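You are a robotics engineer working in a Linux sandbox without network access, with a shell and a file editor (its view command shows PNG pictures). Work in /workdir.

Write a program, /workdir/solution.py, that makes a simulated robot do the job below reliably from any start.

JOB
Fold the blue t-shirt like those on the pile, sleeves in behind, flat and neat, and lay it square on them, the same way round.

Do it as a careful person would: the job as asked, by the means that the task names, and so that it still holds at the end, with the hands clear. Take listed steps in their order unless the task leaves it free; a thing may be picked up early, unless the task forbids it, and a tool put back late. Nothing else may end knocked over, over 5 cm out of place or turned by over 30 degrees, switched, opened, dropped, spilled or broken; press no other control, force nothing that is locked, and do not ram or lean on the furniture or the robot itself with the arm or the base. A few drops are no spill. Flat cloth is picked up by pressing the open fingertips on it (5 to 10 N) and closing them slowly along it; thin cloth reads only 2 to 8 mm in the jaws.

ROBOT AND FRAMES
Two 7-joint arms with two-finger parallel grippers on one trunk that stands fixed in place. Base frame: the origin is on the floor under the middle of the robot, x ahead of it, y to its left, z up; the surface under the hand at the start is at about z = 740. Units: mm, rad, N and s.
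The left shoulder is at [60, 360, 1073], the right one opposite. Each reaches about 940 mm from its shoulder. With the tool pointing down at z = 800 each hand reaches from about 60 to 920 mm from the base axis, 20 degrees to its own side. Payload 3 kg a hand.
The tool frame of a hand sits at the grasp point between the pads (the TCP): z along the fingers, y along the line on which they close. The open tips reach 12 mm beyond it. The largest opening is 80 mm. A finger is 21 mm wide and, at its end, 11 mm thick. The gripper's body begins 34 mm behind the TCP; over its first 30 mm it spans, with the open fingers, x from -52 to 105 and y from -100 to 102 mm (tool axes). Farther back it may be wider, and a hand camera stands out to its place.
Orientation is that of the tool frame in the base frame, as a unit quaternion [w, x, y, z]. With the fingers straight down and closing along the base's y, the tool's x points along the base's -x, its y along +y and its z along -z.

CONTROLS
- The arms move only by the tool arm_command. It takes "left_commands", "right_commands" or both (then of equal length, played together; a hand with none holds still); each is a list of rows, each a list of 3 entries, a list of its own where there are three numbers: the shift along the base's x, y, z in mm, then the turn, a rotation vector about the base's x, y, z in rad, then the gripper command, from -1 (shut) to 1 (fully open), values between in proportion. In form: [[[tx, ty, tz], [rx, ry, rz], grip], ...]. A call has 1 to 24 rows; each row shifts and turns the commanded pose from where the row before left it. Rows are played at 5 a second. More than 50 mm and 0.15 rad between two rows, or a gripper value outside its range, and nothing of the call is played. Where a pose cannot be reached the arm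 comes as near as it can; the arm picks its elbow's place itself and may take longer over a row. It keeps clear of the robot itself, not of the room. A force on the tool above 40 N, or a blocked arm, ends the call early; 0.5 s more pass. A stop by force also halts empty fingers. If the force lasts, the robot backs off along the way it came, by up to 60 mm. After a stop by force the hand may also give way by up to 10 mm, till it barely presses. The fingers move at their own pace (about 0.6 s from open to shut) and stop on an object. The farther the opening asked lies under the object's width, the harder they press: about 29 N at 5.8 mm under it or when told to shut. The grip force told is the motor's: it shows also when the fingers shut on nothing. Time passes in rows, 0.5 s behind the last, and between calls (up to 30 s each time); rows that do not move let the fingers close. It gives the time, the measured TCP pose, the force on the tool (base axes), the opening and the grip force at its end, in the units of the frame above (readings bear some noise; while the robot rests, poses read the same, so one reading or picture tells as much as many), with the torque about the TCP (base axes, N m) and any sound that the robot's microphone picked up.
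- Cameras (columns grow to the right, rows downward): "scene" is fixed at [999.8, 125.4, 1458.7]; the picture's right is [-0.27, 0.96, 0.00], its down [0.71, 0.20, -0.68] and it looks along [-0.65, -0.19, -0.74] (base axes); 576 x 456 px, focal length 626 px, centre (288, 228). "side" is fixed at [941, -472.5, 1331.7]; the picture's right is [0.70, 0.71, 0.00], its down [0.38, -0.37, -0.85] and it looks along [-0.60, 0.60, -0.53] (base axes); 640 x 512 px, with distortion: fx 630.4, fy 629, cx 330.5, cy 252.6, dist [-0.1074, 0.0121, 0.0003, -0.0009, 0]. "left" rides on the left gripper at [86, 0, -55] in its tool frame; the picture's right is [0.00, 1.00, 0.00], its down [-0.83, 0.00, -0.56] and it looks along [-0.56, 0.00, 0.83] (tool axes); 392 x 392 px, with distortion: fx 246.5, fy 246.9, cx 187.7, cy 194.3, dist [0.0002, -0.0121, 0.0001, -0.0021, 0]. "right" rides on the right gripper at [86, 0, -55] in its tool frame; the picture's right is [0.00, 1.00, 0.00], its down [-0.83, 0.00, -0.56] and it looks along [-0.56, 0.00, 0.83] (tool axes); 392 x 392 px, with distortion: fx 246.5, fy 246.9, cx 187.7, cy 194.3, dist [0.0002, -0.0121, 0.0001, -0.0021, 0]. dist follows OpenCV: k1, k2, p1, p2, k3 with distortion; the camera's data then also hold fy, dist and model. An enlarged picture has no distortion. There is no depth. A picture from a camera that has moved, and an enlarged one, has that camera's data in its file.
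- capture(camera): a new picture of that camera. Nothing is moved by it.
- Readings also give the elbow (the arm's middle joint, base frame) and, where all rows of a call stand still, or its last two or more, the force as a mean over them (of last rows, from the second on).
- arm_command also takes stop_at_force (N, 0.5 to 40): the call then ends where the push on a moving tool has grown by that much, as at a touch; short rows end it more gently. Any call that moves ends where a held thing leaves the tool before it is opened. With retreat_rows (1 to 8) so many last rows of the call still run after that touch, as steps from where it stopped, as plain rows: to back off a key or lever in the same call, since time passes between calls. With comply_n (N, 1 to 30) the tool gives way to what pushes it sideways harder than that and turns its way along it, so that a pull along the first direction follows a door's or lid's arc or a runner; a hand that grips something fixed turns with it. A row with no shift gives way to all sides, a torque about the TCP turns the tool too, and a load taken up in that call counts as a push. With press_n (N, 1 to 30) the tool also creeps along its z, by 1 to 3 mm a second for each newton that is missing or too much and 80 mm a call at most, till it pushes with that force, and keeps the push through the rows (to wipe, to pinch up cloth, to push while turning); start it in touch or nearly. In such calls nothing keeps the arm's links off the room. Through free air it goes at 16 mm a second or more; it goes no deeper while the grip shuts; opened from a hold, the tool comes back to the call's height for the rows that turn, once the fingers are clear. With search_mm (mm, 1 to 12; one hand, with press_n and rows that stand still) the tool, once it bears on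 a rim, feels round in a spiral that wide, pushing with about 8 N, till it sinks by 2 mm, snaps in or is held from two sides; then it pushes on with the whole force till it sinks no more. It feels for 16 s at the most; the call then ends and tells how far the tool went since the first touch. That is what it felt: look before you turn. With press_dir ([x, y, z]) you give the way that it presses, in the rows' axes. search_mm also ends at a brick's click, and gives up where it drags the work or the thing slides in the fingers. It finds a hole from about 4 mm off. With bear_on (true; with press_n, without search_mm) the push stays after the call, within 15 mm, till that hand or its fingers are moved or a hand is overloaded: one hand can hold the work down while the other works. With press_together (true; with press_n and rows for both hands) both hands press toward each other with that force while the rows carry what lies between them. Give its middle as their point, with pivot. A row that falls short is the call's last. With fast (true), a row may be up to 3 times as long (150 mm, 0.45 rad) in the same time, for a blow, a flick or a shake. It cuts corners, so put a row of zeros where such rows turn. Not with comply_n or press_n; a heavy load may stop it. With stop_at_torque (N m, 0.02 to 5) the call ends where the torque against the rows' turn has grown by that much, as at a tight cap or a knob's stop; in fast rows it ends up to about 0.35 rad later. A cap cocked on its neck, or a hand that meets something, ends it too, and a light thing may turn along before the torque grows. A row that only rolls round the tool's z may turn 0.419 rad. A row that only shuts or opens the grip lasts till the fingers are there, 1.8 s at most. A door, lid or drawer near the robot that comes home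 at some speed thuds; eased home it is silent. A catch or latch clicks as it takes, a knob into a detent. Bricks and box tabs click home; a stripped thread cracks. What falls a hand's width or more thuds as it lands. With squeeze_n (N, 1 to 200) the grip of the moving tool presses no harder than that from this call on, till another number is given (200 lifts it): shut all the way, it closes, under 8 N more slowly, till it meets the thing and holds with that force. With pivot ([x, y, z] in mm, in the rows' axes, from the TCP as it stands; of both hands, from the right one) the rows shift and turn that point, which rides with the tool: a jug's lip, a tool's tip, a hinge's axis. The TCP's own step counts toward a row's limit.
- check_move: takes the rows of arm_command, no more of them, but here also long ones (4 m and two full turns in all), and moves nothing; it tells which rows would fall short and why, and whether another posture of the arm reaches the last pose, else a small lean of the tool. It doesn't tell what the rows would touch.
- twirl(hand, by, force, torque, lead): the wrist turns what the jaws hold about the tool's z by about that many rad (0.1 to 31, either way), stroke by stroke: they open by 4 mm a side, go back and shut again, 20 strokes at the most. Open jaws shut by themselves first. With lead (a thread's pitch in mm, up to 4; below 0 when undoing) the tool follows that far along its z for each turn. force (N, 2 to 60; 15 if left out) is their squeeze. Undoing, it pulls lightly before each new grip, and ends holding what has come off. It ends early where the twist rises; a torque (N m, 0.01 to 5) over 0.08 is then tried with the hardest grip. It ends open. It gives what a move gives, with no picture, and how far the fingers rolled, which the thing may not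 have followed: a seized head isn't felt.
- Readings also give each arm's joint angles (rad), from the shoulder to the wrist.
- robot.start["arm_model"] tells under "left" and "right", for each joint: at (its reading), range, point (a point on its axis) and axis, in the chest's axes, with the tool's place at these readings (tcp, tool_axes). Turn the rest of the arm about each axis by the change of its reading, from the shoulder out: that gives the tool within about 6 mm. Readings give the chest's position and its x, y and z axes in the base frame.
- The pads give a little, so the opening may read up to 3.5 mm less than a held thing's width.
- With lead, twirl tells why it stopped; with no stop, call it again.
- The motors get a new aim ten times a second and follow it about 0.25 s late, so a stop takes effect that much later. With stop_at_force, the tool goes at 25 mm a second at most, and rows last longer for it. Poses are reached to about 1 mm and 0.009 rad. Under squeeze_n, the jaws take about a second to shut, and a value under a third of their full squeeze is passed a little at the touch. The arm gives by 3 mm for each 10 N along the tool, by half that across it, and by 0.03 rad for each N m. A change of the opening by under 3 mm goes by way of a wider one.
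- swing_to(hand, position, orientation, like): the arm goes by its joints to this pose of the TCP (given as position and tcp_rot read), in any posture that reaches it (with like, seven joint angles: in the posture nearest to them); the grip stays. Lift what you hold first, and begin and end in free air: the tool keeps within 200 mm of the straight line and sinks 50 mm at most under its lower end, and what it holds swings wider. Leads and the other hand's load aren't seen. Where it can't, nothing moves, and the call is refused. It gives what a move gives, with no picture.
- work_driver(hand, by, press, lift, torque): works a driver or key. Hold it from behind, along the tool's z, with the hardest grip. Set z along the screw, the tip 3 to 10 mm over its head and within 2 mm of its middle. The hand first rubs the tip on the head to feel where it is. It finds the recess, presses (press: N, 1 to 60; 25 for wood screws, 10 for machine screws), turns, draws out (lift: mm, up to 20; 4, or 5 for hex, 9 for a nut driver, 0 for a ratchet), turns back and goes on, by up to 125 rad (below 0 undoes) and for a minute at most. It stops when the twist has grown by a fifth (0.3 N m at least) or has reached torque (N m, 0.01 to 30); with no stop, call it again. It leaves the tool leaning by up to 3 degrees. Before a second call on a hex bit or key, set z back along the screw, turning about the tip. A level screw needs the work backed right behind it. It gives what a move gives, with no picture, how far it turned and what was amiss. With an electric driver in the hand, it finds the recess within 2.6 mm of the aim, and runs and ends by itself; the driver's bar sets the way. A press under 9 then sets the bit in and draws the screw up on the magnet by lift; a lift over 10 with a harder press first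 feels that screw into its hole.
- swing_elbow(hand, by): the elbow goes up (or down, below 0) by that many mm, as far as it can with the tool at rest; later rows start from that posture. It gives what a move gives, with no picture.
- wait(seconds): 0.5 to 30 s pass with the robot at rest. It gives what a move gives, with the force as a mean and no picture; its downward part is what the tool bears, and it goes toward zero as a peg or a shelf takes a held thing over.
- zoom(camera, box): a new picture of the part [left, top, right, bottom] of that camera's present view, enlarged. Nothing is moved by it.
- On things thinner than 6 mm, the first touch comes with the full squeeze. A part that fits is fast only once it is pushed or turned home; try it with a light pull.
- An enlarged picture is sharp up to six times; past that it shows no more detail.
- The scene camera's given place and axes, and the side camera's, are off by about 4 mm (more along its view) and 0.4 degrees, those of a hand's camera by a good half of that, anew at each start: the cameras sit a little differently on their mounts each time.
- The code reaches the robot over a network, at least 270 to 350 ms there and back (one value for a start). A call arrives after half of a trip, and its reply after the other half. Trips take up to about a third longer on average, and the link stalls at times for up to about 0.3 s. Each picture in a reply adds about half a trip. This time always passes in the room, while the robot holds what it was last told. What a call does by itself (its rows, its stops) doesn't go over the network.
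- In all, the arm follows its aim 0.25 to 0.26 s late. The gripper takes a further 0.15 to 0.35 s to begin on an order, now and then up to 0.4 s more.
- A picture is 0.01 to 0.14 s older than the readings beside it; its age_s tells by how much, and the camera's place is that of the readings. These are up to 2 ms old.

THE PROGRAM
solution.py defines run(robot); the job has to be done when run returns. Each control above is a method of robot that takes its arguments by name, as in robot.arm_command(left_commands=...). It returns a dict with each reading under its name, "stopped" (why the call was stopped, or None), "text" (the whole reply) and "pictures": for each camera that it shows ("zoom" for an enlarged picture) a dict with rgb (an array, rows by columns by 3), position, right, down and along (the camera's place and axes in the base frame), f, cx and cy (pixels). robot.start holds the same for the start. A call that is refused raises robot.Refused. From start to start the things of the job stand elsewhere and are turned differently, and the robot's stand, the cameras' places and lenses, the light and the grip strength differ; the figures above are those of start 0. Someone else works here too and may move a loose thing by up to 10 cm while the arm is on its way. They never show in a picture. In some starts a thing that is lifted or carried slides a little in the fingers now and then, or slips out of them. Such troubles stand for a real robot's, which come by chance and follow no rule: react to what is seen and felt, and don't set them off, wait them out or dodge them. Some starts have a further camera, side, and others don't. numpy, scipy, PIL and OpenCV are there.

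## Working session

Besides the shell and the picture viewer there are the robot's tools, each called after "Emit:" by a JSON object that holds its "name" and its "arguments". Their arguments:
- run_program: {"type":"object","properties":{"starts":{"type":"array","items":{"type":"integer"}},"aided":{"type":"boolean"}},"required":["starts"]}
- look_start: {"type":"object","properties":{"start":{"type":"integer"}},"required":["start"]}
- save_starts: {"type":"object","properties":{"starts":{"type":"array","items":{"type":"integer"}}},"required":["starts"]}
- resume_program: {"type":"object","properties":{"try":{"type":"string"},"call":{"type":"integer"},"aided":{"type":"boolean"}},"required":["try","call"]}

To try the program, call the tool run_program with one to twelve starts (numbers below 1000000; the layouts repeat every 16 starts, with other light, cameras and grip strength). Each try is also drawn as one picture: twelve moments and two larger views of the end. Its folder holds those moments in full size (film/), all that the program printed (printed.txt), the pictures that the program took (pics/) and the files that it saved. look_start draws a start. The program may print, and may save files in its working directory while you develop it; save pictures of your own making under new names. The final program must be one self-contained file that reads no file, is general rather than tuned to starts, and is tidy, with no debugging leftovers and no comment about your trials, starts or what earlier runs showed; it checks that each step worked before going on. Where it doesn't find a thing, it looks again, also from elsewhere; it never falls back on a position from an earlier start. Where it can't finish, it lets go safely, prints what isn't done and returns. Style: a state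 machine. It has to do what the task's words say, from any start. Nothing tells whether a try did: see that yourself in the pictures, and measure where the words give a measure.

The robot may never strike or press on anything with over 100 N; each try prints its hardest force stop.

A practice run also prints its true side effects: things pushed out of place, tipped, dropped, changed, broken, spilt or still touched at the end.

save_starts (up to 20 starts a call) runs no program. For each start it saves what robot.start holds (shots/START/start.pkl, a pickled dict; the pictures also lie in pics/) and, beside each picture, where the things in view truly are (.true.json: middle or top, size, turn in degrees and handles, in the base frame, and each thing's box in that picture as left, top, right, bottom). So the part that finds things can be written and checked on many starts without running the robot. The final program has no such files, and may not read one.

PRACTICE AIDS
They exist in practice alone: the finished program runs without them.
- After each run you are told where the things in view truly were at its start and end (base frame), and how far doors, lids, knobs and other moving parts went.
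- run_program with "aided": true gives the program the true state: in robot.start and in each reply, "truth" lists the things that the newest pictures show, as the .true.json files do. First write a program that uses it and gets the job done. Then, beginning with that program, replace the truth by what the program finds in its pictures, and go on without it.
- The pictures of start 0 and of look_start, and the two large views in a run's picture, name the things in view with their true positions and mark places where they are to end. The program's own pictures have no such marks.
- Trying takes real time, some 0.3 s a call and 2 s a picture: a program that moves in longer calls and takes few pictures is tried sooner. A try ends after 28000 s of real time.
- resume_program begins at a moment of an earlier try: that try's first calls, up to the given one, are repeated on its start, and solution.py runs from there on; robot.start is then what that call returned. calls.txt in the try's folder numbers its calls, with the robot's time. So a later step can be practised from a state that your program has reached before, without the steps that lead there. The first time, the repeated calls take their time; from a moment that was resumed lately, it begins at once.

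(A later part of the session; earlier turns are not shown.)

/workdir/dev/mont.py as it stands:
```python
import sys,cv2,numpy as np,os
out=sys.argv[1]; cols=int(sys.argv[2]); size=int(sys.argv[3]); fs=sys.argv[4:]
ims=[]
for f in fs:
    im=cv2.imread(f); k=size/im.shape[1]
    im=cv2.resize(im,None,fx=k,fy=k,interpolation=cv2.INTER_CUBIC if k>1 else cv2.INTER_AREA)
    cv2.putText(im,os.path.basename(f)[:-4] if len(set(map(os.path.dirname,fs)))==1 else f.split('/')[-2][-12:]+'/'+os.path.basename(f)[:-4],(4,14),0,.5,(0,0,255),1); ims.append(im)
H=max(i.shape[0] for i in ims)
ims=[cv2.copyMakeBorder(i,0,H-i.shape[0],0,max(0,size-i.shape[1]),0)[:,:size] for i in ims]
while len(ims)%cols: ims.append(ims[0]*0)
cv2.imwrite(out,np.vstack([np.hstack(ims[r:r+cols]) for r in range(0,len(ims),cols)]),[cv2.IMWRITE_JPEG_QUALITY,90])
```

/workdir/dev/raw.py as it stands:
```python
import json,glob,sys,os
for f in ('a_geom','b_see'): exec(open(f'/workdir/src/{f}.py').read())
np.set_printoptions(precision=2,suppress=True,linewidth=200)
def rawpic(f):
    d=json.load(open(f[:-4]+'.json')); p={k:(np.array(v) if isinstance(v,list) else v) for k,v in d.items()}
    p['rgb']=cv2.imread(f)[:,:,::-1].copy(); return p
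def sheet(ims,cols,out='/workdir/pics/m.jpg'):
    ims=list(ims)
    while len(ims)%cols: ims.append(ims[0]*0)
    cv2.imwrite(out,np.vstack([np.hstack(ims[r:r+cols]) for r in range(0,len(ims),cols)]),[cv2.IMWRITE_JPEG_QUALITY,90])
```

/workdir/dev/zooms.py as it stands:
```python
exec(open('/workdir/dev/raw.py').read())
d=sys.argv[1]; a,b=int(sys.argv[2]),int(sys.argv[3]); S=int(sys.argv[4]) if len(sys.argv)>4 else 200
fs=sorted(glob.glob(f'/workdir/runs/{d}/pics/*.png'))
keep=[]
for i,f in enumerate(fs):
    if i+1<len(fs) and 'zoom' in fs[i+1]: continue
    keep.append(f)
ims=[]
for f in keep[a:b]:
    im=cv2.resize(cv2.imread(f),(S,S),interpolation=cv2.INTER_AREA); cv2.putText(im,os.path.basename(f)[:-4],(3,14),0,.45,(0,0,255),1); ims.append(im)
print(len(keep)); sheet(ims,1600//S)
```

View /workdir/pics/m.jpg

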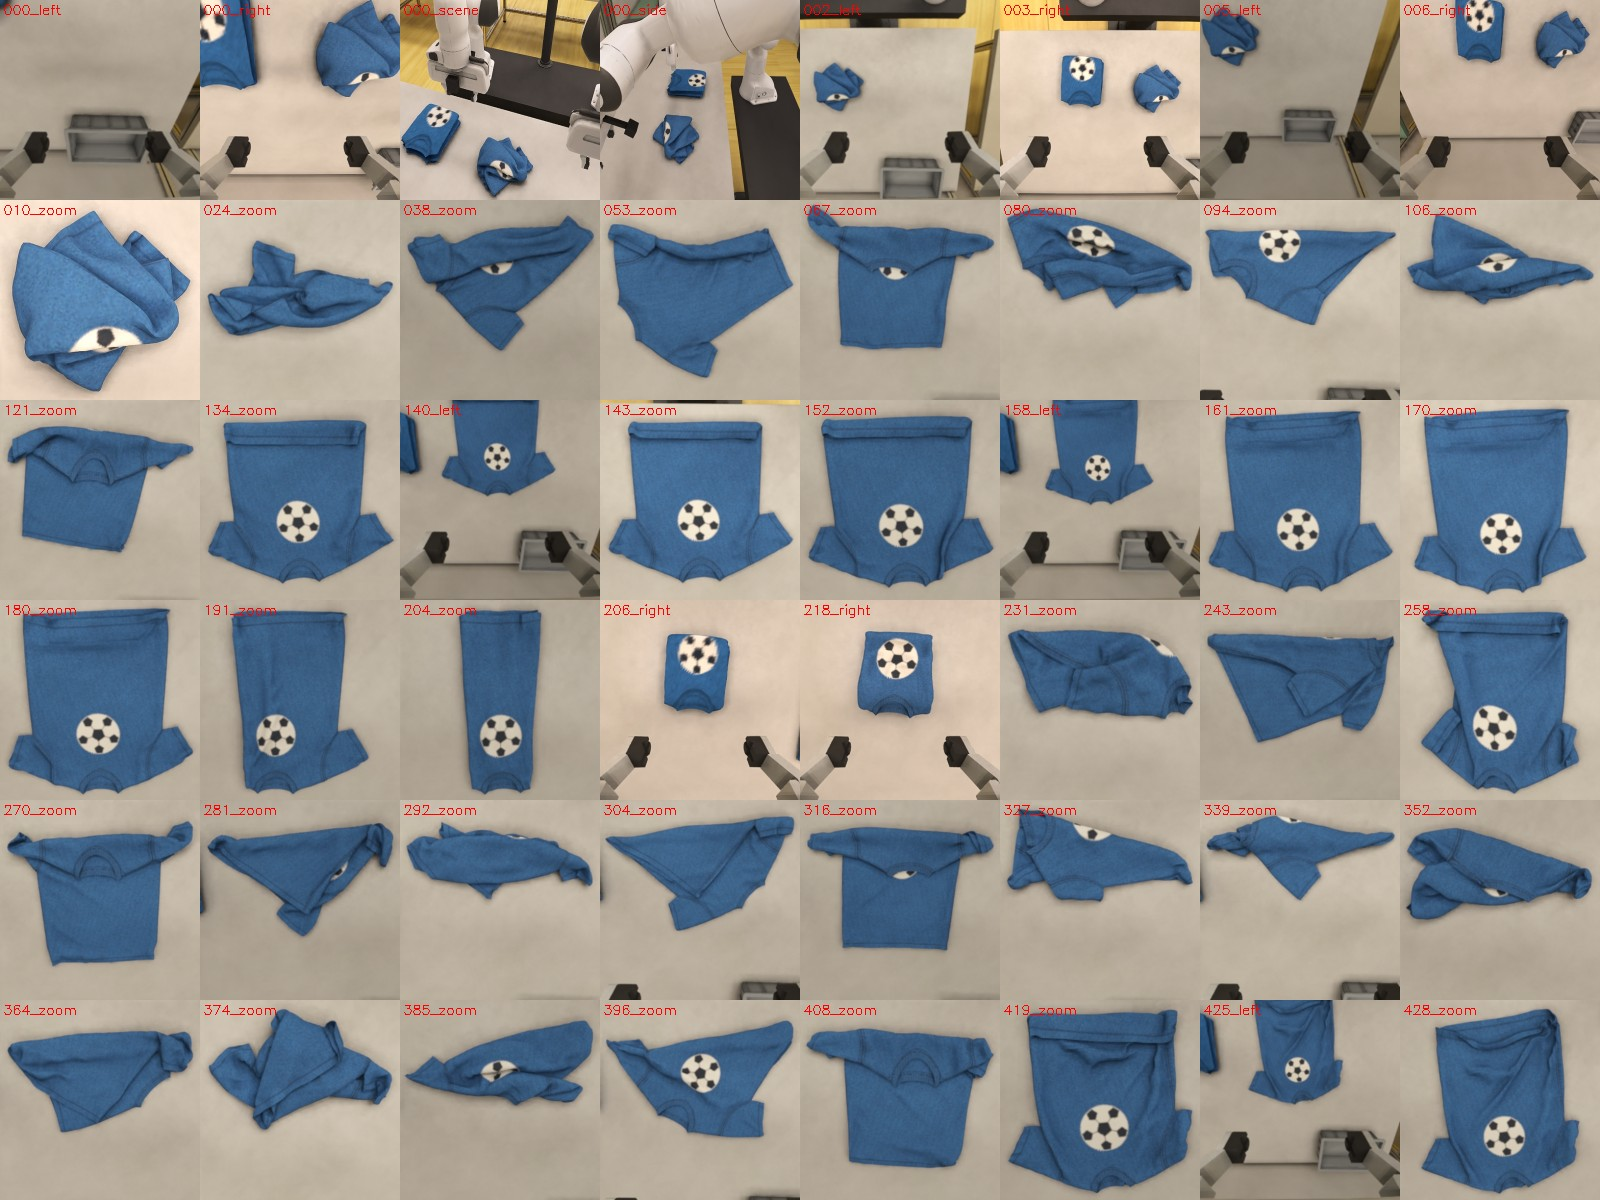

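```bash
cd /workdir; python3 dev/zooms.py 033_start67 48 104
```

```text
104
```

View /workdir/pics/m.jpg

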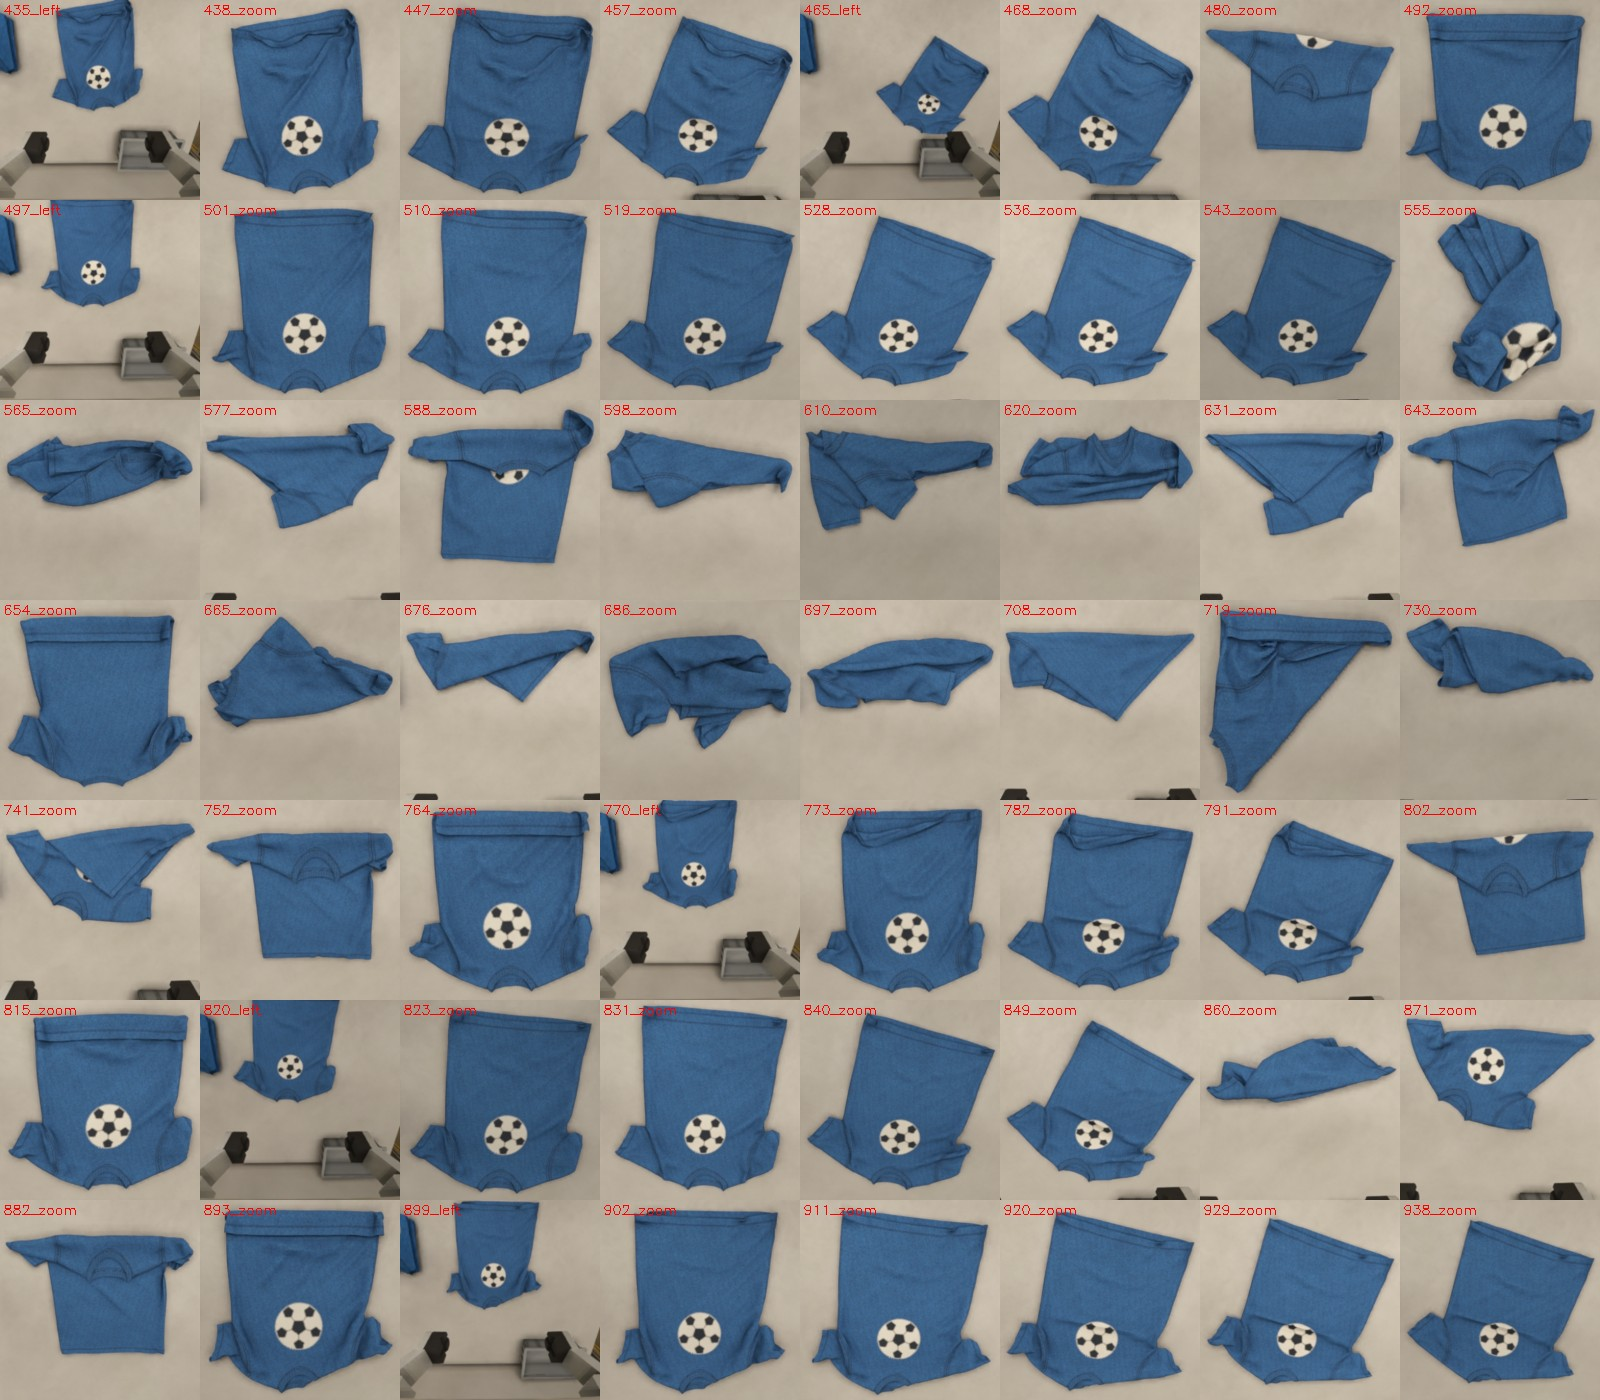

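```bash
cd /workdir; tail -32 runs/033_start67/calls.txt; ls runs/033_start67/film runs/033_start67; python3 dev/zooms.py 033_start61 8 64; cp pics/m.jpg pics/m61.jpg; python3 dev/zooms.py 033_start63 8 80; cp pics/m.jpg pics/m63.jpg
```

```text
928 1940.6 s arm_command
929 1941.9 s arm_command
930 1943.2 s arm_command
931 1944.7 s arm_command
932 1945.9 s arm_command
933 1947.3 s arm_command
934 1948.5 s arm_command
935 1949.7 s arm_command
936 1950.9 s arm_command
937 1952.1 s arm_command
938 1953.3 s arm_command
939 1954.5 s arm_command
940 1955.7 s arm_command
941 1957.1 s arm_command
942 1958.7 s arm_command
943 1960.1 s arm_command
944 1961.7 s arm_command
945 1962.9 s arm_command
946 1964.2 s arm_command
947 1965.5 s arm_command
948 1966.7 s arm_command
949 1967.9 s arm_command
950 1969.0 s arm_command
951 1970.5 s arm_command
952 1971.6 s arm_command
953 1972.8 s arm_command
954 1974.2 s arm_command
955 1975.4 s arm_command
956 1976.6 s arm_command
957 1977.8 s arm_command
958 1979.0 s arm_command
959 1980.2 s arm_command
runs/033_start67:
calls.txt
film
film.png
pics
printed.txt
solution.py

runs/033_start67/film:
00_0s.png
01_58s.png
02_113s.png
03_180s.png
04_286s.png
05_446s.png
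06_687s.png
07_855s.png
08_1059s.png
09_1306s.png
10_1613s.png
11_1980s.png
63
81
```

View /workdir/pics/m61.jpg

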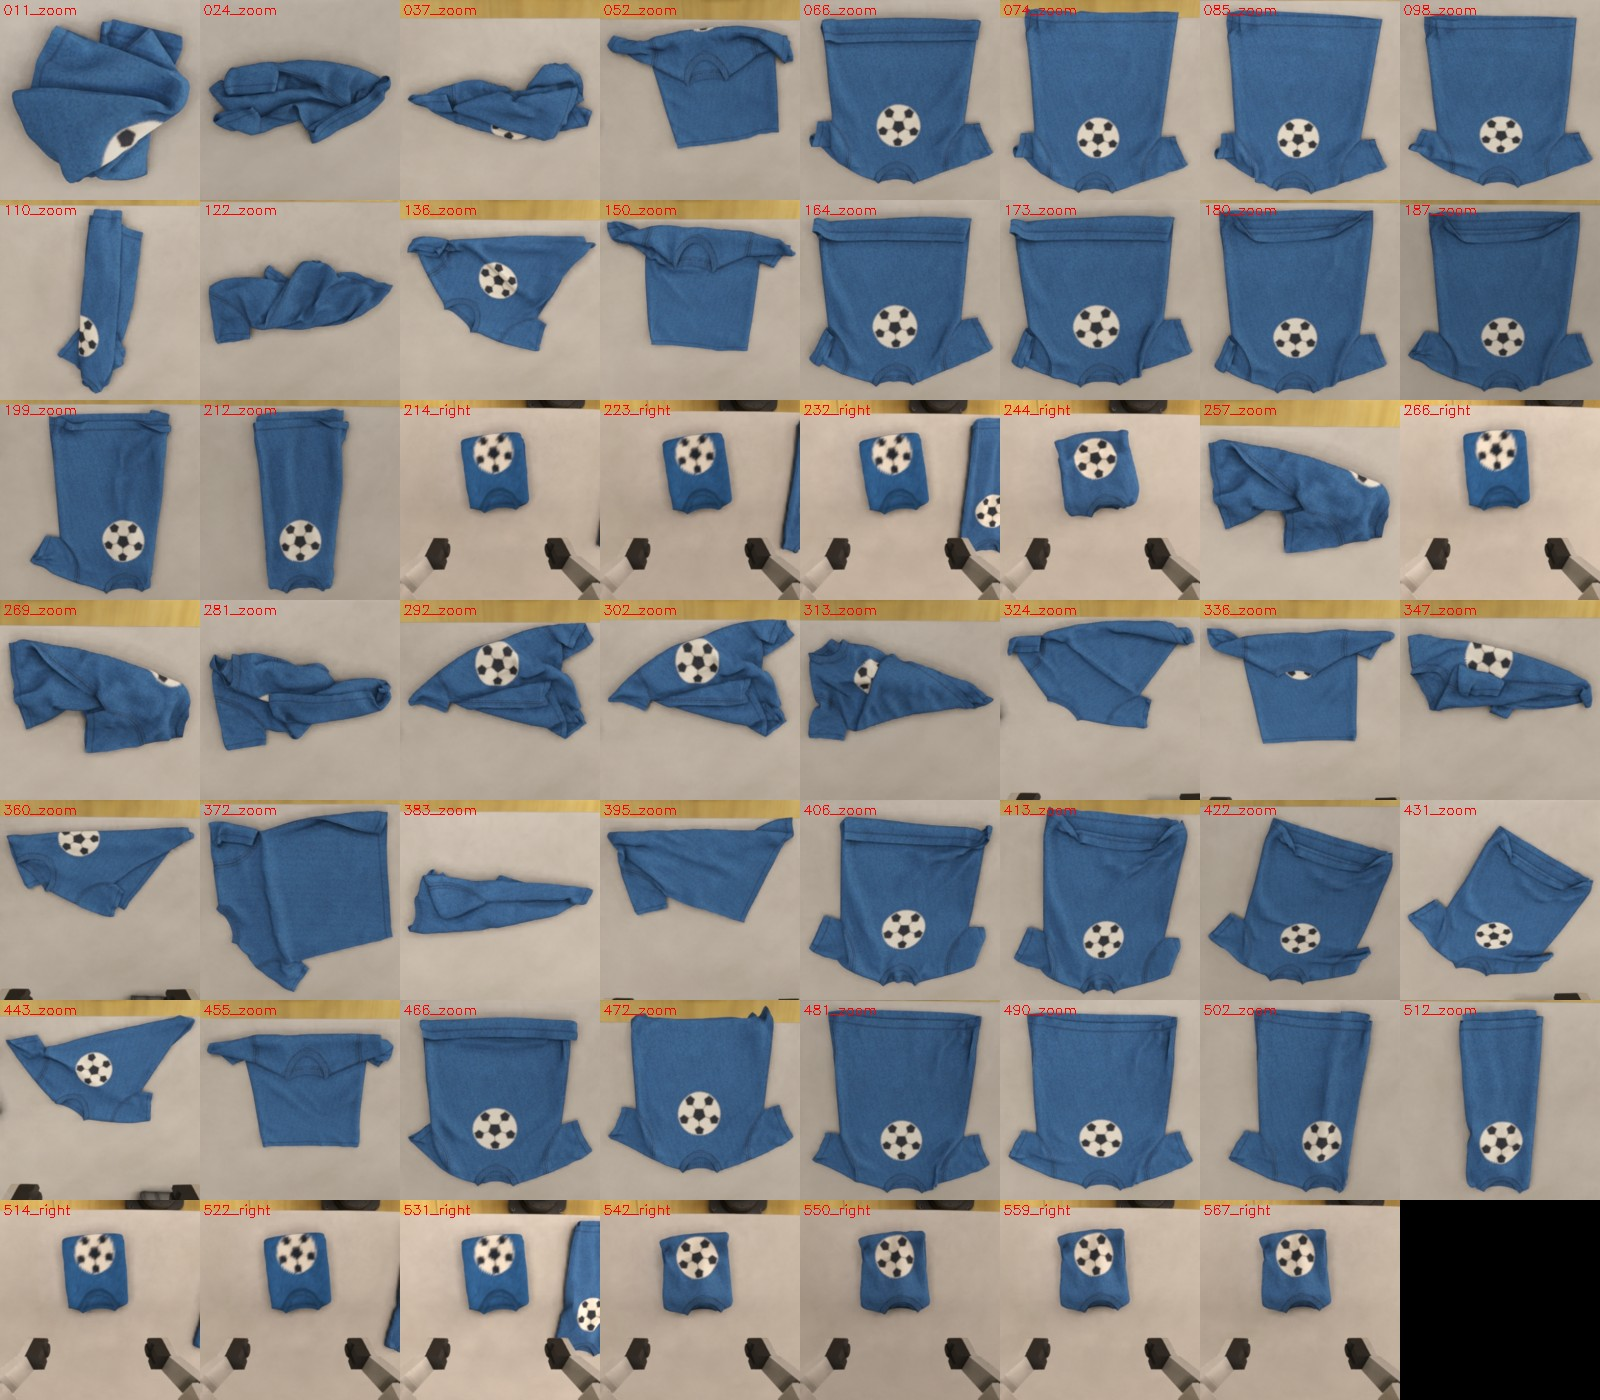

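View /workdir/pics/m63.jpg

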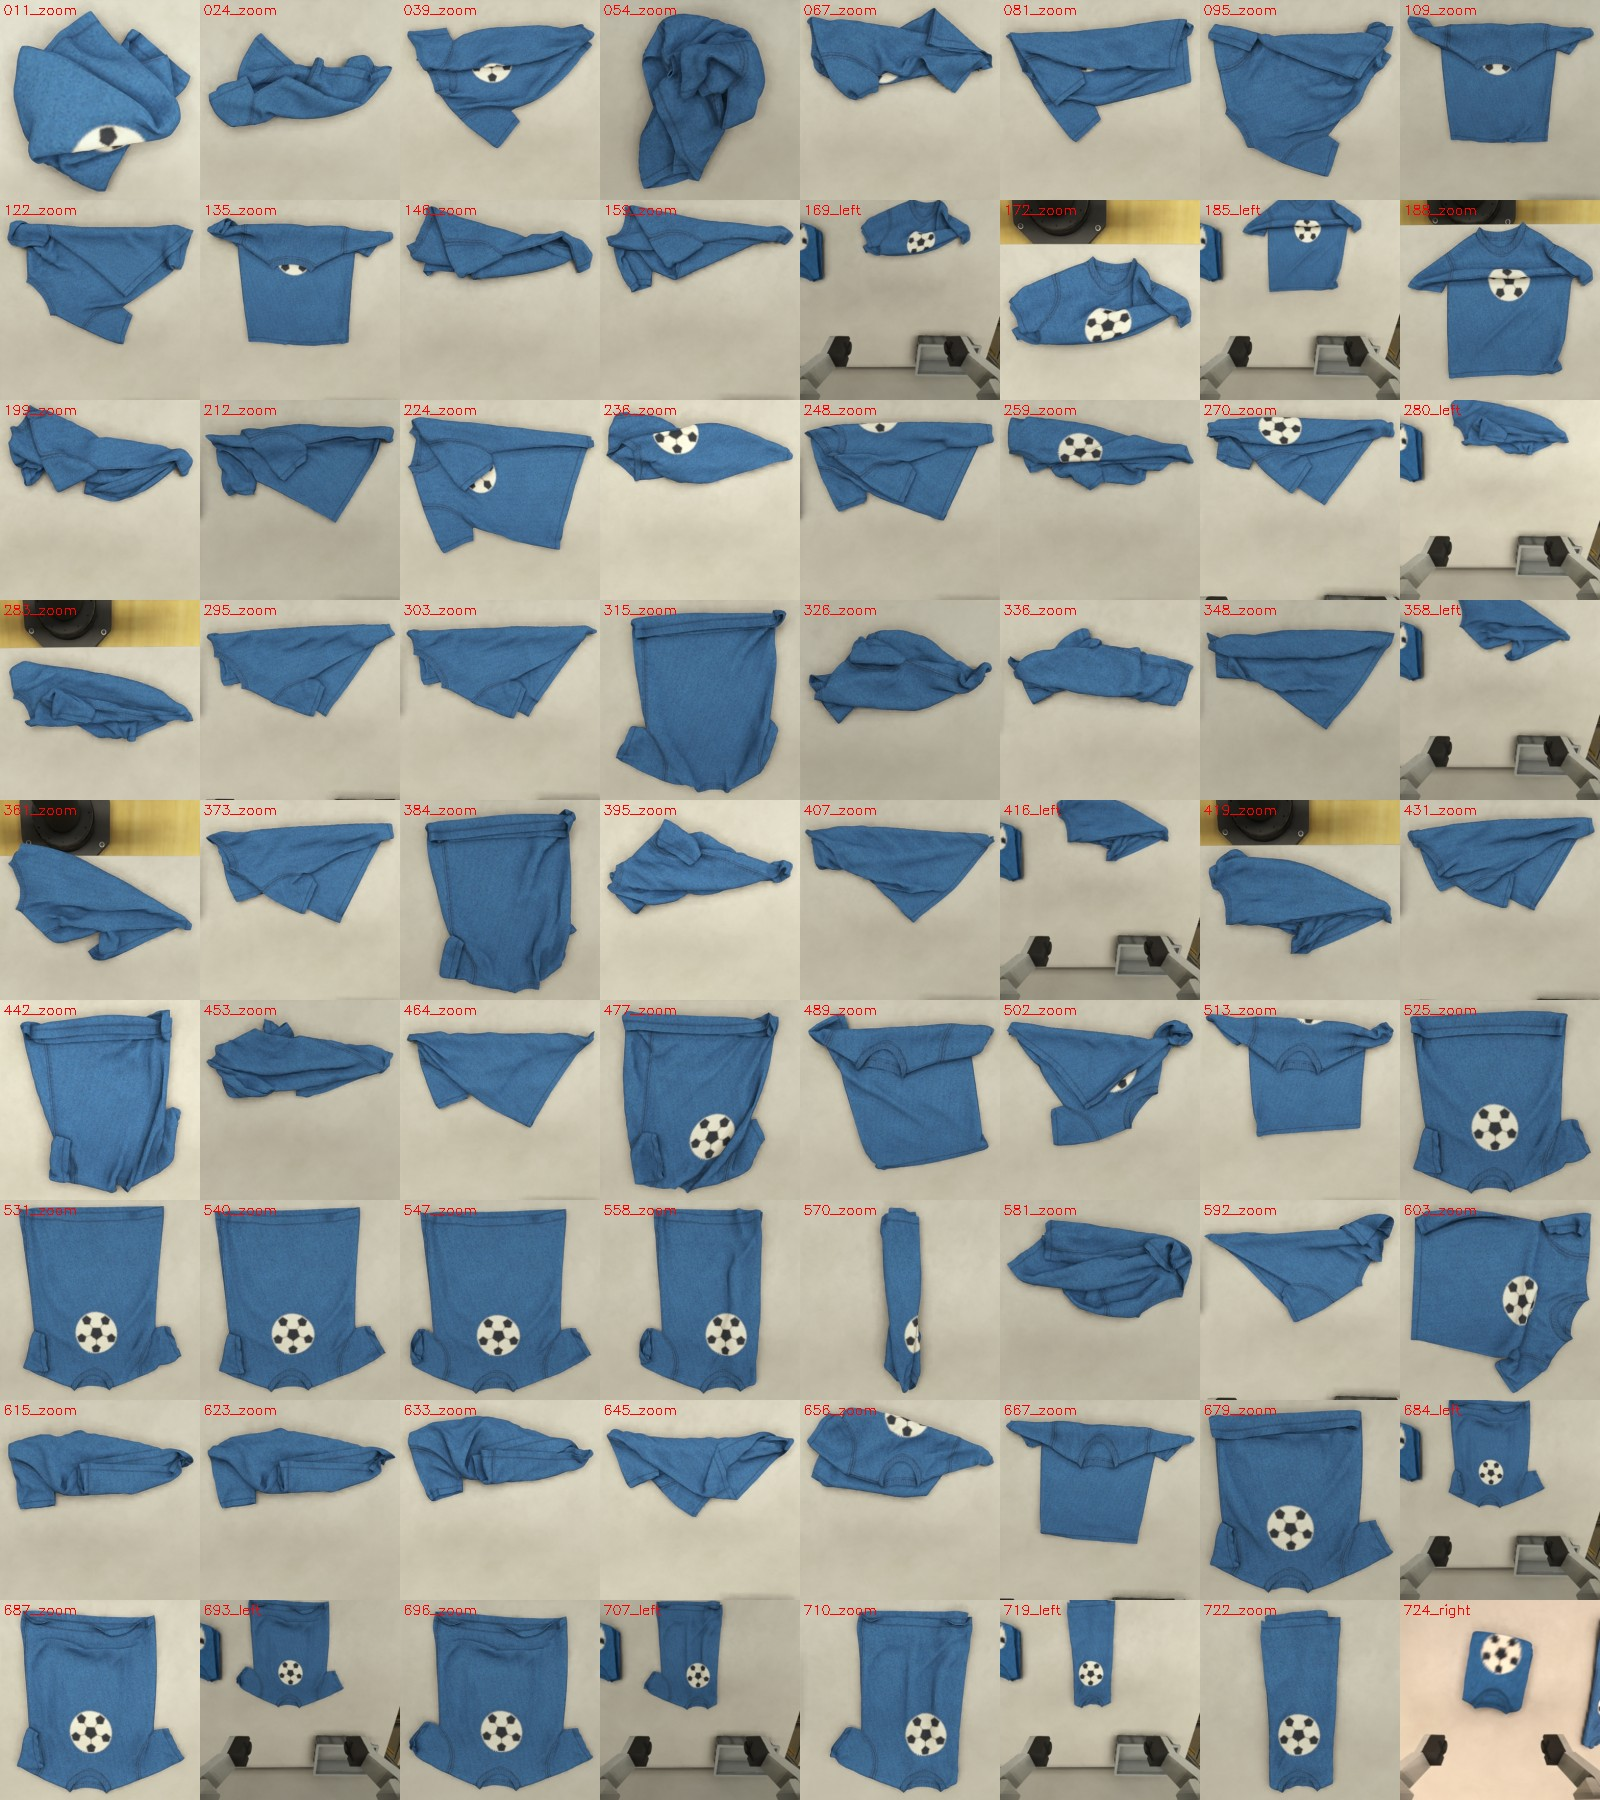

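```bash
cd /workdir; n=$(grep -n zoom runs/033_start67/calls.txt | tail -1 | cut -d: -f1); sed -n "$((n-12)),$((n+45))p" runs/033_start67/calls.txt | tr '\n' ';'; echo; ls runs/033_start67/pics | tail -12; cat runs/033_start67/pics/937_left.json; cat dev/wrap.py; cat dev/mock.py | head -80
```

```text
860 1839.3 s arm_command;861 1842.1 s arm_command;862 1842.4 s capture;863 1843.0 s zoom;864 1846.6 s arm_command;865 1849.4 s arm_command;866 1851.0 s arm_command;867 1853.0 s arm_command;868 1854.2 s arm_command;869 1856.7 s arm_command;870 1859.8 s arm_command;871 1860.1 s capture;872 1860.7 s zoom;873 1864.2 s arm_command;874 1868.7 s arm_command;875 1870.3 s arm_command;876 1873.3 s arm_command;877 1875.7 s arm_command;878 1877.0 s arm_command;879 1878.9 s arm_command;880 1880.3 s arm_command;881 1881.7 s arm_command;882 1882.9 s arm_command;883 1884.2 s arm_command;884 1885.5 s arm_command;885 1886.8 s arm_command;886 1887.9 s arm_command;887 1889.2 s arm_command;888 1890.6 s arm_command;889 1891.8 s arm_command;890 1893.0 s arm_command;891 1894.2 s arm_command;892 1895.5 s arm_command;893 1896.7 s arm_command;894 1897.9 s arm_command;895 1899.1 s arm_command;896 1900.3 s arm_command;897 1902.2 s arm_command;898 1903.4 s arm_command;899 1904.7 s arm_command;900 1905.8 s arm_command;901 1907.0 s arm_command;902 1908.4 s arm_command;903 1909.7 s arm_command;904 1910.9 s arm_command;905 1912.1 s arm_command;906 1913.3 s arm_command;907 1914.5 s arm_command;908 1915.8 s arm_command;909 1917.0 s arm_command;910 1918.3 s arm_command;911 1919.5 s arm_command;912 1920.7 s arm_command;913 1921.8 s arm_command;914 1923.0 s arm_command;915 1924.2 s arm_command;916 1925.4 s arm_command;917 1926.6 s arm_command;
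919_left.json
919_left.png
920_zoom.json
920_zoom.png
928_left.json
928_left.png
929_zoom.json
929_zoom.png
937_left.json
937_left.png
938_zoom.json
938_zoom.png
{"position": [468.1, -0.0, 1301.1], "right": [0.0024, 1.0, 0.0033], "down": [0.9385, -0.0035, 0.3451], "along": [0.3451, 0.0023, -0.9385], "f": 246.5, "cx": 187.7, "cy": 194.3, "fy": 246.9, "dist": [0.0002, -0.0121, 0.0001, -0.0021, 0], "model": "radial", "age_s": 0.028}

# ===================== development wrapper =====================
import time, pickle, traceback
LOG = open('log.txt', 'w')
def log(*a): print(*a, file=LOG, flush=True)
np.set_printoptions(precision=1, suppress=True, linewidth=200)
LAY = {0: (415, (638, -418)), 1: (315, (528, -537)), 2: (365, (634, -333)), 3: (215, (442, -407)), 4: (315, (650, -462)), 5: (315, (557, -387)), 6: (265, (531, -309)), 7: (215, (420, -481)), 8: (365, (691, -393)), 9: (215, (536, -556)), 10: (215, (456, -452)), 11: (215, (400, -426)), 12: (315, (642, -536)), 13: (415, (608, -470)), 14: (215, (505, -407)), 15: (315, (538, -277))}
DEV = {'n': 0, 'state': '', 't0': time.time()}
def tag(kind):
    DEV['n'] += 1; return f"p{DEV['n']:02d}_{kind}"
def patch(cls, name):
    def deco(f):
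        old = getattr(cls, name)
        def new(self, *a, **k): return f(old, self, *a, **k)
        new.__name__ = name; setattr(cls, name, new)
    return deco
@patch(Arms, 'play')
def _(old, s, rows, **k):
    t = time.time()
    try: return old(s, rows, **k)
    finally:
        L = s.reading
        log(f"   [{L['t']:.1f} r{time.time()-t:.0f}] n={len(next(iter(rows.values())))} {(L['stopped'] or '')[:90]}", *[f"{h[0]}:{np.round(L[h+'_position']).astype(int)} e={np.array(L[h+'_position'])-s.pose[h][0]} w={L[h+'_gripper_width']} F={L[h+'_ft_force']} q={np.array(L[h+'_joint angles'])}" for h in rows], *[f'{k}:{v}' for k, v in L.items() if 'reach' in k or 'sound' in k or 'clear' in k])
        if DEV['state'] != 'end' and (L['t'] > LIMIT[0] or time.time() - DEV['t0'] > LIMIT[1]): raise SystemError('limit')
@patch(Arms, 'swing')
def _(old, s, hand, pos, rot):
    try: return old(s, hand, pos, rot)
    finally: log('   SWING', hand, pos, s.reading['t'], np.array(s.reading[hand + '_joint angles']), s.reading.get('stopped'))
@patch(Arms, 'can')
def _(old, s, route):
    r = old(s, route)
    if not r: log('   cannot', {h: np.array([p for p, _ in w]).round().tolist() for h, w in route.items()}, DEV.get('check', 'bodies')[:300]); DEV.pop('check', 0)
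    return r
@patch(Arms, 'pinch_by_touch')
def _(old, s, hand, pose, opening):
    mark({hand: pose}, opening); return old(s, hand, pose, opening)
@patch(Arms, 'pinch')
def _(old, s, grips, opening):
    mark(grips, opening); return old(s, grips, opening)
def mark(grips, opening):
    if 'im' in DEV:
        name, V, im = DEV['im']
        for p, r in grips.values():
            for sg in (1, -1):
                q = [V.px((p + r.apply([x, sg * y, 12]))[:2]) for x, y in ((-10, opening / 2), (10, opening / 2), (10, opening / 2 + 11), (-10, opening / 2 + 11))]
                cv2.polylines(im, [np.array(q).round().astype('i4')], True, (0, 0, 255), 1)
        cv2.imwrite(name + '.jpg', im)
@patch(Job, 'look')
def _(old, s, *a, **k):
    c = old(s, *a, **k)
    if c is None: log('   NO CLOTH'); return c
    name = tag('look'); V = c.view
    pickle.dump((V.pic, V.centre, V.size * V.res / 2, V.z, (s.pile.origin, s.pile.up)), open(name + '.pkl', 'wb'))
    W = TopView(V.pic, V.centre, 300, V.z); im = W.rgb[:, :, ::-1].copy()
    cv2.putText(im, f"{DEV['state']} t={s.arms.reading['t']:.0f} a={c.area/1000:.0f}", (5, 590), 0, .9, (0, 255, 0), 2)
    DEV['im'] = name, W, im; cv2.imwrite(name + '.jpg', im)
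    log('  ', name, 'area', c.area, 'print', c.print_area(), 'mid', c.middle)
    return c
def snap(s, cam, kind):
    pic = s.arms.robot.capture(camera=cam)['pictures'][cam]; name = tag(kind)
    cv2.imwrite(name + '.jpg', pic['rgb'][:, :, ::-1]); pickle.dump(pic, open(name + '.pkl', 'wb'))
@patch(Job, 'face_up_frame')
def _(old, s):
    f = old(s); c = s.cloth
    ball = find_print(c.view, s.frame or Frame([s.near + 200, s.centre_y], [1, 0]), 130)
    if ball: log('   folds', len(s.folded), 'ok' if f else 'REJECTED', 'ball', ball.origin, round(ball.yaw, 1), 'frame', f and (f.origin, round(f.yaw, 1)), 'ext', c.extent(f or ball), 'mid', c.extent(f or ball, along=(-150, 50))[:2], 'pit', c.extent(f or ball, along=(-12, 2))[:2], 'sleeves', [int(np.sum(sd * (f or ball).uv(c.points)[0] > 160) * c.view.res ** 2 / 66) for sd in (1, -1)])
    return f
@patch(Job, 'look_at_pile')
def _(old, s, *a, **k):
    r = old(s, *a, **k); log('   pile', s.pile.origin, round(s.pile.yaw, 1), round(s.pile.score, 2), 'true', [(t['centre'], t['yaw'] + 90) for t in DEV.get('truth', []) if 'folded' in t['name']]); return r
@patch(Job, 'top_view')
def _(old, s, hand, centre, height, z=TABLE + 6, res=2.):
    view = old(s, hand, centre, height, z, res)
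    if s.stacked:
        name = tag('packet'); pickle.dump((view.pic, s.pile.origin, s.pile.up), open(name + '.pkl', 'wb')); im = view.rgb[:, :, ::-1].copy(); P = find_pile(view)
        for F, c in ((s.pile, (0, 255, 0)), (P, (0, 255, 255))):
            for a, b in ((1, 1), (1, -1), (-1, -1), (-1, 1)): cv2.circle(im, tuple(int(v) for v in view.px(F.xy(88 * a, 110 * b))), 2, c, -1)
        DEV['im'] = name, view, im; cv2.imwrite(name + '.jpg', im)
        log('  ', name, 'score', round(P.score, 2), 'off', np.array(s.pile.uv(P.origin)), round(P.yaw - s.pile.yaw, 1), 'astray', np.sum(view.blue & (P.distance(view.grid) > 14)))
    return view
@patch(Job, 'finish')
def _(old, s):
    DEV['state'] = 'end'; s.stacked = False
    for yaw, pitch in ((55, -15), (-70, -15)):
        R = tool(yaw + s.pile.yaw / 2, pitch); p = at(s.pile.origin, 785) - 300 * R.apply([-0.5617, 0, 0.8274]) - R.apply(CAMERA_IN_TOOL)
        try: s.arms.travel({'right': (p + [0, 0, 30], R)}); snap(s, 'right', 'end')
        except Trouble as e: log(e)
    return old(s)
@patch(Job, 'recover')
def _(old, s):
    log('TROUBLE', s.trouble); return old(s)
for _n in STATES:
    def _f(old, s, *a, _n=_n):
        log(_n.upper(), f"t={s.arms.reading['t']:.0f}", *([s.edge, s.near, s.far, s.centre_y, s.pile.origin, s.pile.yaw] if _n == 'choose' and DEV['n'] < 2 else []))
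        if _n not in ('inspect', 'choose', 'choose_spreading') and not _n.startswith('check'): DEV['state'] = _n
        return old(s, *a)
    if hasattr(Job, _n): patch(Job, _n)(_f)
def run(robot):
    cm = robot.check_move
    def check(**k):
        r = cm(**k); DEV['check'] = r['text']; return r
    robot.check_move = check
    job = Job(robot); DEV['job'] = job
    @patch(Job, 'choose')
    def _(old, s):
        if 'k' not in DEV:
            DEV['k'] = min(LAY, key=lambda k: np.linalg.norm(np.array(LAY[k][1]) - [5, -3] - s.pile.origin) + abs(LAY[k][0] - s.edge))
            globals().update(VARIANTS.get(DEV['k'], {})); log('layout', DEV['k'], VARIANTS.get(DEV['k']))
        return old(s)
    try: job.run()
    except SystemError: log('LIMIT')
    except Exception: log(traceback.format_exc()); raise


@patch(Job, 'check_stack')
def _(old, s):
    r = old(s)
    if FAIL_ONCE and not DEV.get('failed'):
        DEV['failed'] = True; log('FORCED FAIL')
        s.grip, s.side = (s.pile.xy(0, FOLDED_LENGTH / 2 - 35), s.pile.up), 1
        return s.hang
    return r

@patch(Job, 'rumpled_side')
def _(old, s):
    r = old(s); log('   first side', r, FORCE_SIDE); return FORCE_SIDE or r


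def fixed_snap(arms, centre, kind):
    for cam in ('scene', 'side'):
        pic = arms.robot.start['pictures'].get(cam)
        if pic is None: continue
        pts = np.array([at(centre + [a, b], z) for a in (-150, 150) for b in (-230, 230) for z in (TABLE, TABLE + 200)])
        col, row = project(pic, pts); H, W = pic['rgb'].shape[:2]
        box = [int(max(0, col.min())), int(max(0, row.min())), int(min(W, col.max())), int(min(H, row.max()))]
        try: z = arms.robot.zoom(camera=cam, box=box)['pictures']['zoom']
        except arms.robot.Refused as e: log('zoom refused', e); continue
        cv2.imwrite(f"{cam}_{kind}.jpg", z['rgb'][:, :, ::-1])
@patch(Arms, 'move')
def _(old, s, route, step=45.):
    job = DEV['job']
    if SNAP and DEV['state'] == 'fold_side' and step in (48, 35) and s.grip['left'] == -1:
        n = len(route['left'])
        for i in range(n):
            old(s, {h: r[i:i + 1] for h, r in route.items()}, step)
            if (step, i) in ((48, 1), (35, 0), (35, 1)): fixed_snap(s, job.frame.origin + [20, 0], f"{DEV['n']:02d}_{100 - step}{i}")
    else: old(s, route, step)
import os,sys,pickle,numpy as np,cv2
os.makedirs('/tmp/mock',exist_ok=True); os.chdir('/tmp/mock')
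for f in os.listdir('.'): os.remove(f)
G={}; exec(compile(open('/workdir/solution.py').read(),'solution.py','exec'),G)
Rot=G['Rotation']
N=1600
def PX(xy): return (np.array([1400,800.])-np.asarray(xy))[...,::-1]
BLUE=(55,100,150)
def draw(im,F,v0):
    cv2.circle(im,tuple(int(v) for v in PX(F.xy(0,v0))),54,(220,215,205),-1)
    for u,v in [(0,0)]+[39*G['direction'](90+72*k) for k in range(5)]: cv2.circle(im,tuple(int(v) for v in PX(F.xy(u,v0+v))),11,(36,38,44),-1)
def base():
    im=np.full((N,N,3),(200,192,180),'u1'); im[1400-315:]=(210,180,90); im[:1400-950,400:700]=110
    F=G['Frame']([528,-537],G['direction'](8))
    cv2.fillConvexPoly(im,PX([F.xy(a*91,b*109) for a,b in((1,1),(1,-1),(-1,-1),(-1,1))]).astype('i4'),BLUE)
    draw(im,F,-58)
    return im
def saved(f):
    im=base(); pic=pickle.load(open('/workdir/runs/'+f,'rb'))
    V=G['TopView'](pic,[600,0],400); m=G['ndi'].binary_fill_holes(V.blue); m[:,690:]=0
    im[400:1200,400:1200][m]=V.rgb[m]; return im
def poly(P,o=(355,0),yaw=0,ball=None,hem=True):
    im=base(); F=G['Frame'](o,G['direction'](yaw))
    cv2.fillPoly(im,[PX([F.xy(u,v) for u,v in P]).astype('i4')],BLUE)
    if hem: cv2.line(im,*[tuple(int(v) for v in PX(F.xy(u,14))) for u in (max(p[0] for p in P if p[1]==0),min(p[0] for p in P if p[1]==0))],(40,75,115),3)
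    if ball: draw(im,F,ball)
    return im
H=[(155,0),(160,260),(195,253),(241,335),(131,389),(48,425),(0,410)]; C=[(90,0),(90,405),(48,425),(0,410)]
mir=lambda P:[(-u,v) for u,v in P[::-1]]
def done():
    im=base(); return im
ball=269 if 'up' in sys.argv else None
stages=[saved('010_start1/a0_z.pkl'),saved('010_start1/a1_z.pkl'),saved('010_start1/b1_z.pkl'),saved('010_start1/b2_z.pkl'),poly(H+mir(H),ball=ball),poly(C+mir(H),ball=ball),poly(C+mir(C),ball=ball),done()]
class R:
    class Refused(Exception): pass
    def __init__(s):
        s.start=pickle.load(open('/workdir/shots/1/start.pkl','rb')); s.r=dict(s.start); s.k=0; s.g={'left':1,'right':1}; s.t=0; s.dirty=False
    def pose(s,h):
        w,x,y,z=s.r[h+'_tcp_rot']; return np.array(s.r[h+'_position']),Rot.from_quat([x,y,z,w])
    def arm_command(s,fast=False,**k):
        s.r=dict(s.r,stopped=None,text=''); n=0
        for h in s.g:
            rows=k.get(h+'_commands')
            if not rows: continue
            assert len(rows)<=24 and n in (0,len(rows)); n=len(rows); p,R_=s.pose(h)
            for a,b,g in rows:
                assert np.linalg.norm(a)<=50*(1+2*fast) and np.linalg.norm(b)<=.15*(1+2*fast) and -1<=g<=1,(a,b,g)
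                p=p+a; R_=Rot.from_rotvec(b)*R_
                if s.g[h]==-1 and g>-1: s.dirty=True
                s.g[h]=g
            x,y,z,w=R_.as_quat(); s.r[h+'_position']=p.tolist(); s.r[h+'_tcp_rot']=[w,x,y,z]; s.r[h+'_gripper_width']=max(4,40*(g+1))
        s.r['t']+=.9+.2*n; return s.r
    def check_move(s,**k):
        for v in k.values(): assert len(v)<=24
        return {'text':'every row is in reach'}
    def swing_to(s,hand,position,orientation,like):
        s.r=dict(s.r,stopped=None); s.r[hand+'_position']=position; s.r[hand+'_tcp_rot']=orientation; return s.r
    def wait(s,seconds): return s.r
    def capture(s,camera,box=(0,0,392,392)):
        if camera not in s.g: return {'pictures':{camera:s.start['pictures'][camera],'zoom':s.start['pictures'][camera]}}
        if s.dirty: s.k=min(s.k+1,len(stages)-1); s.dirty=False
        p,R_=s.pose(camera); k=392/(box[2]-box[0])
        pic=dict(position=p+R_.apply([86,0,-55]),right=R_.apply([0,1,0]),down=R_.apply([-.8274,0,-.5617]),along=R_.apply([-.5617,0,.8274]),f=246.5*k,cx=(190-box[0])*k,cy=(194-box[1])*k)
        J,I=np.meshgrid(np.arange(392),np.arange(392)); d=pic['along']+((J-pic['cx'])/pic['f'])[...,None]*pic['right']+((I-pic['cy'])/pic['f'])[...,None]*pic['down']
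        q=PX(pic['position'][:2]+d[...,:2]*((746-pic['position'][2])/d[...,2:])).astype('f')
        pic['rgb']=cv2.remap(stages[s.k],q[...,0],q[...,1],cv2.INTER_LINEAR)
        return {'pictures':{camera:pic,'zoom':pic}}
    def zoom(s,camera,box): return s.capture(camera,box)
G['run'](R())
print(''.join(l[:170].rstrip()+'\n' for l in open('log.txt') if not l.startswith('   [')))
```

```bash
cd /workdir; python3 dev/mont.py pics/m.jpg 3 520 runs/033_start67/pics/005_left.png runs/033_start67/pics/899_left.png runs/033_start67/pics/919_left.png runs/033_start67/pics/928_left.png runs/033_start67/pics/937_left.png runs/033_start67/film/11_1980s.png
```

```text
(no output)
```

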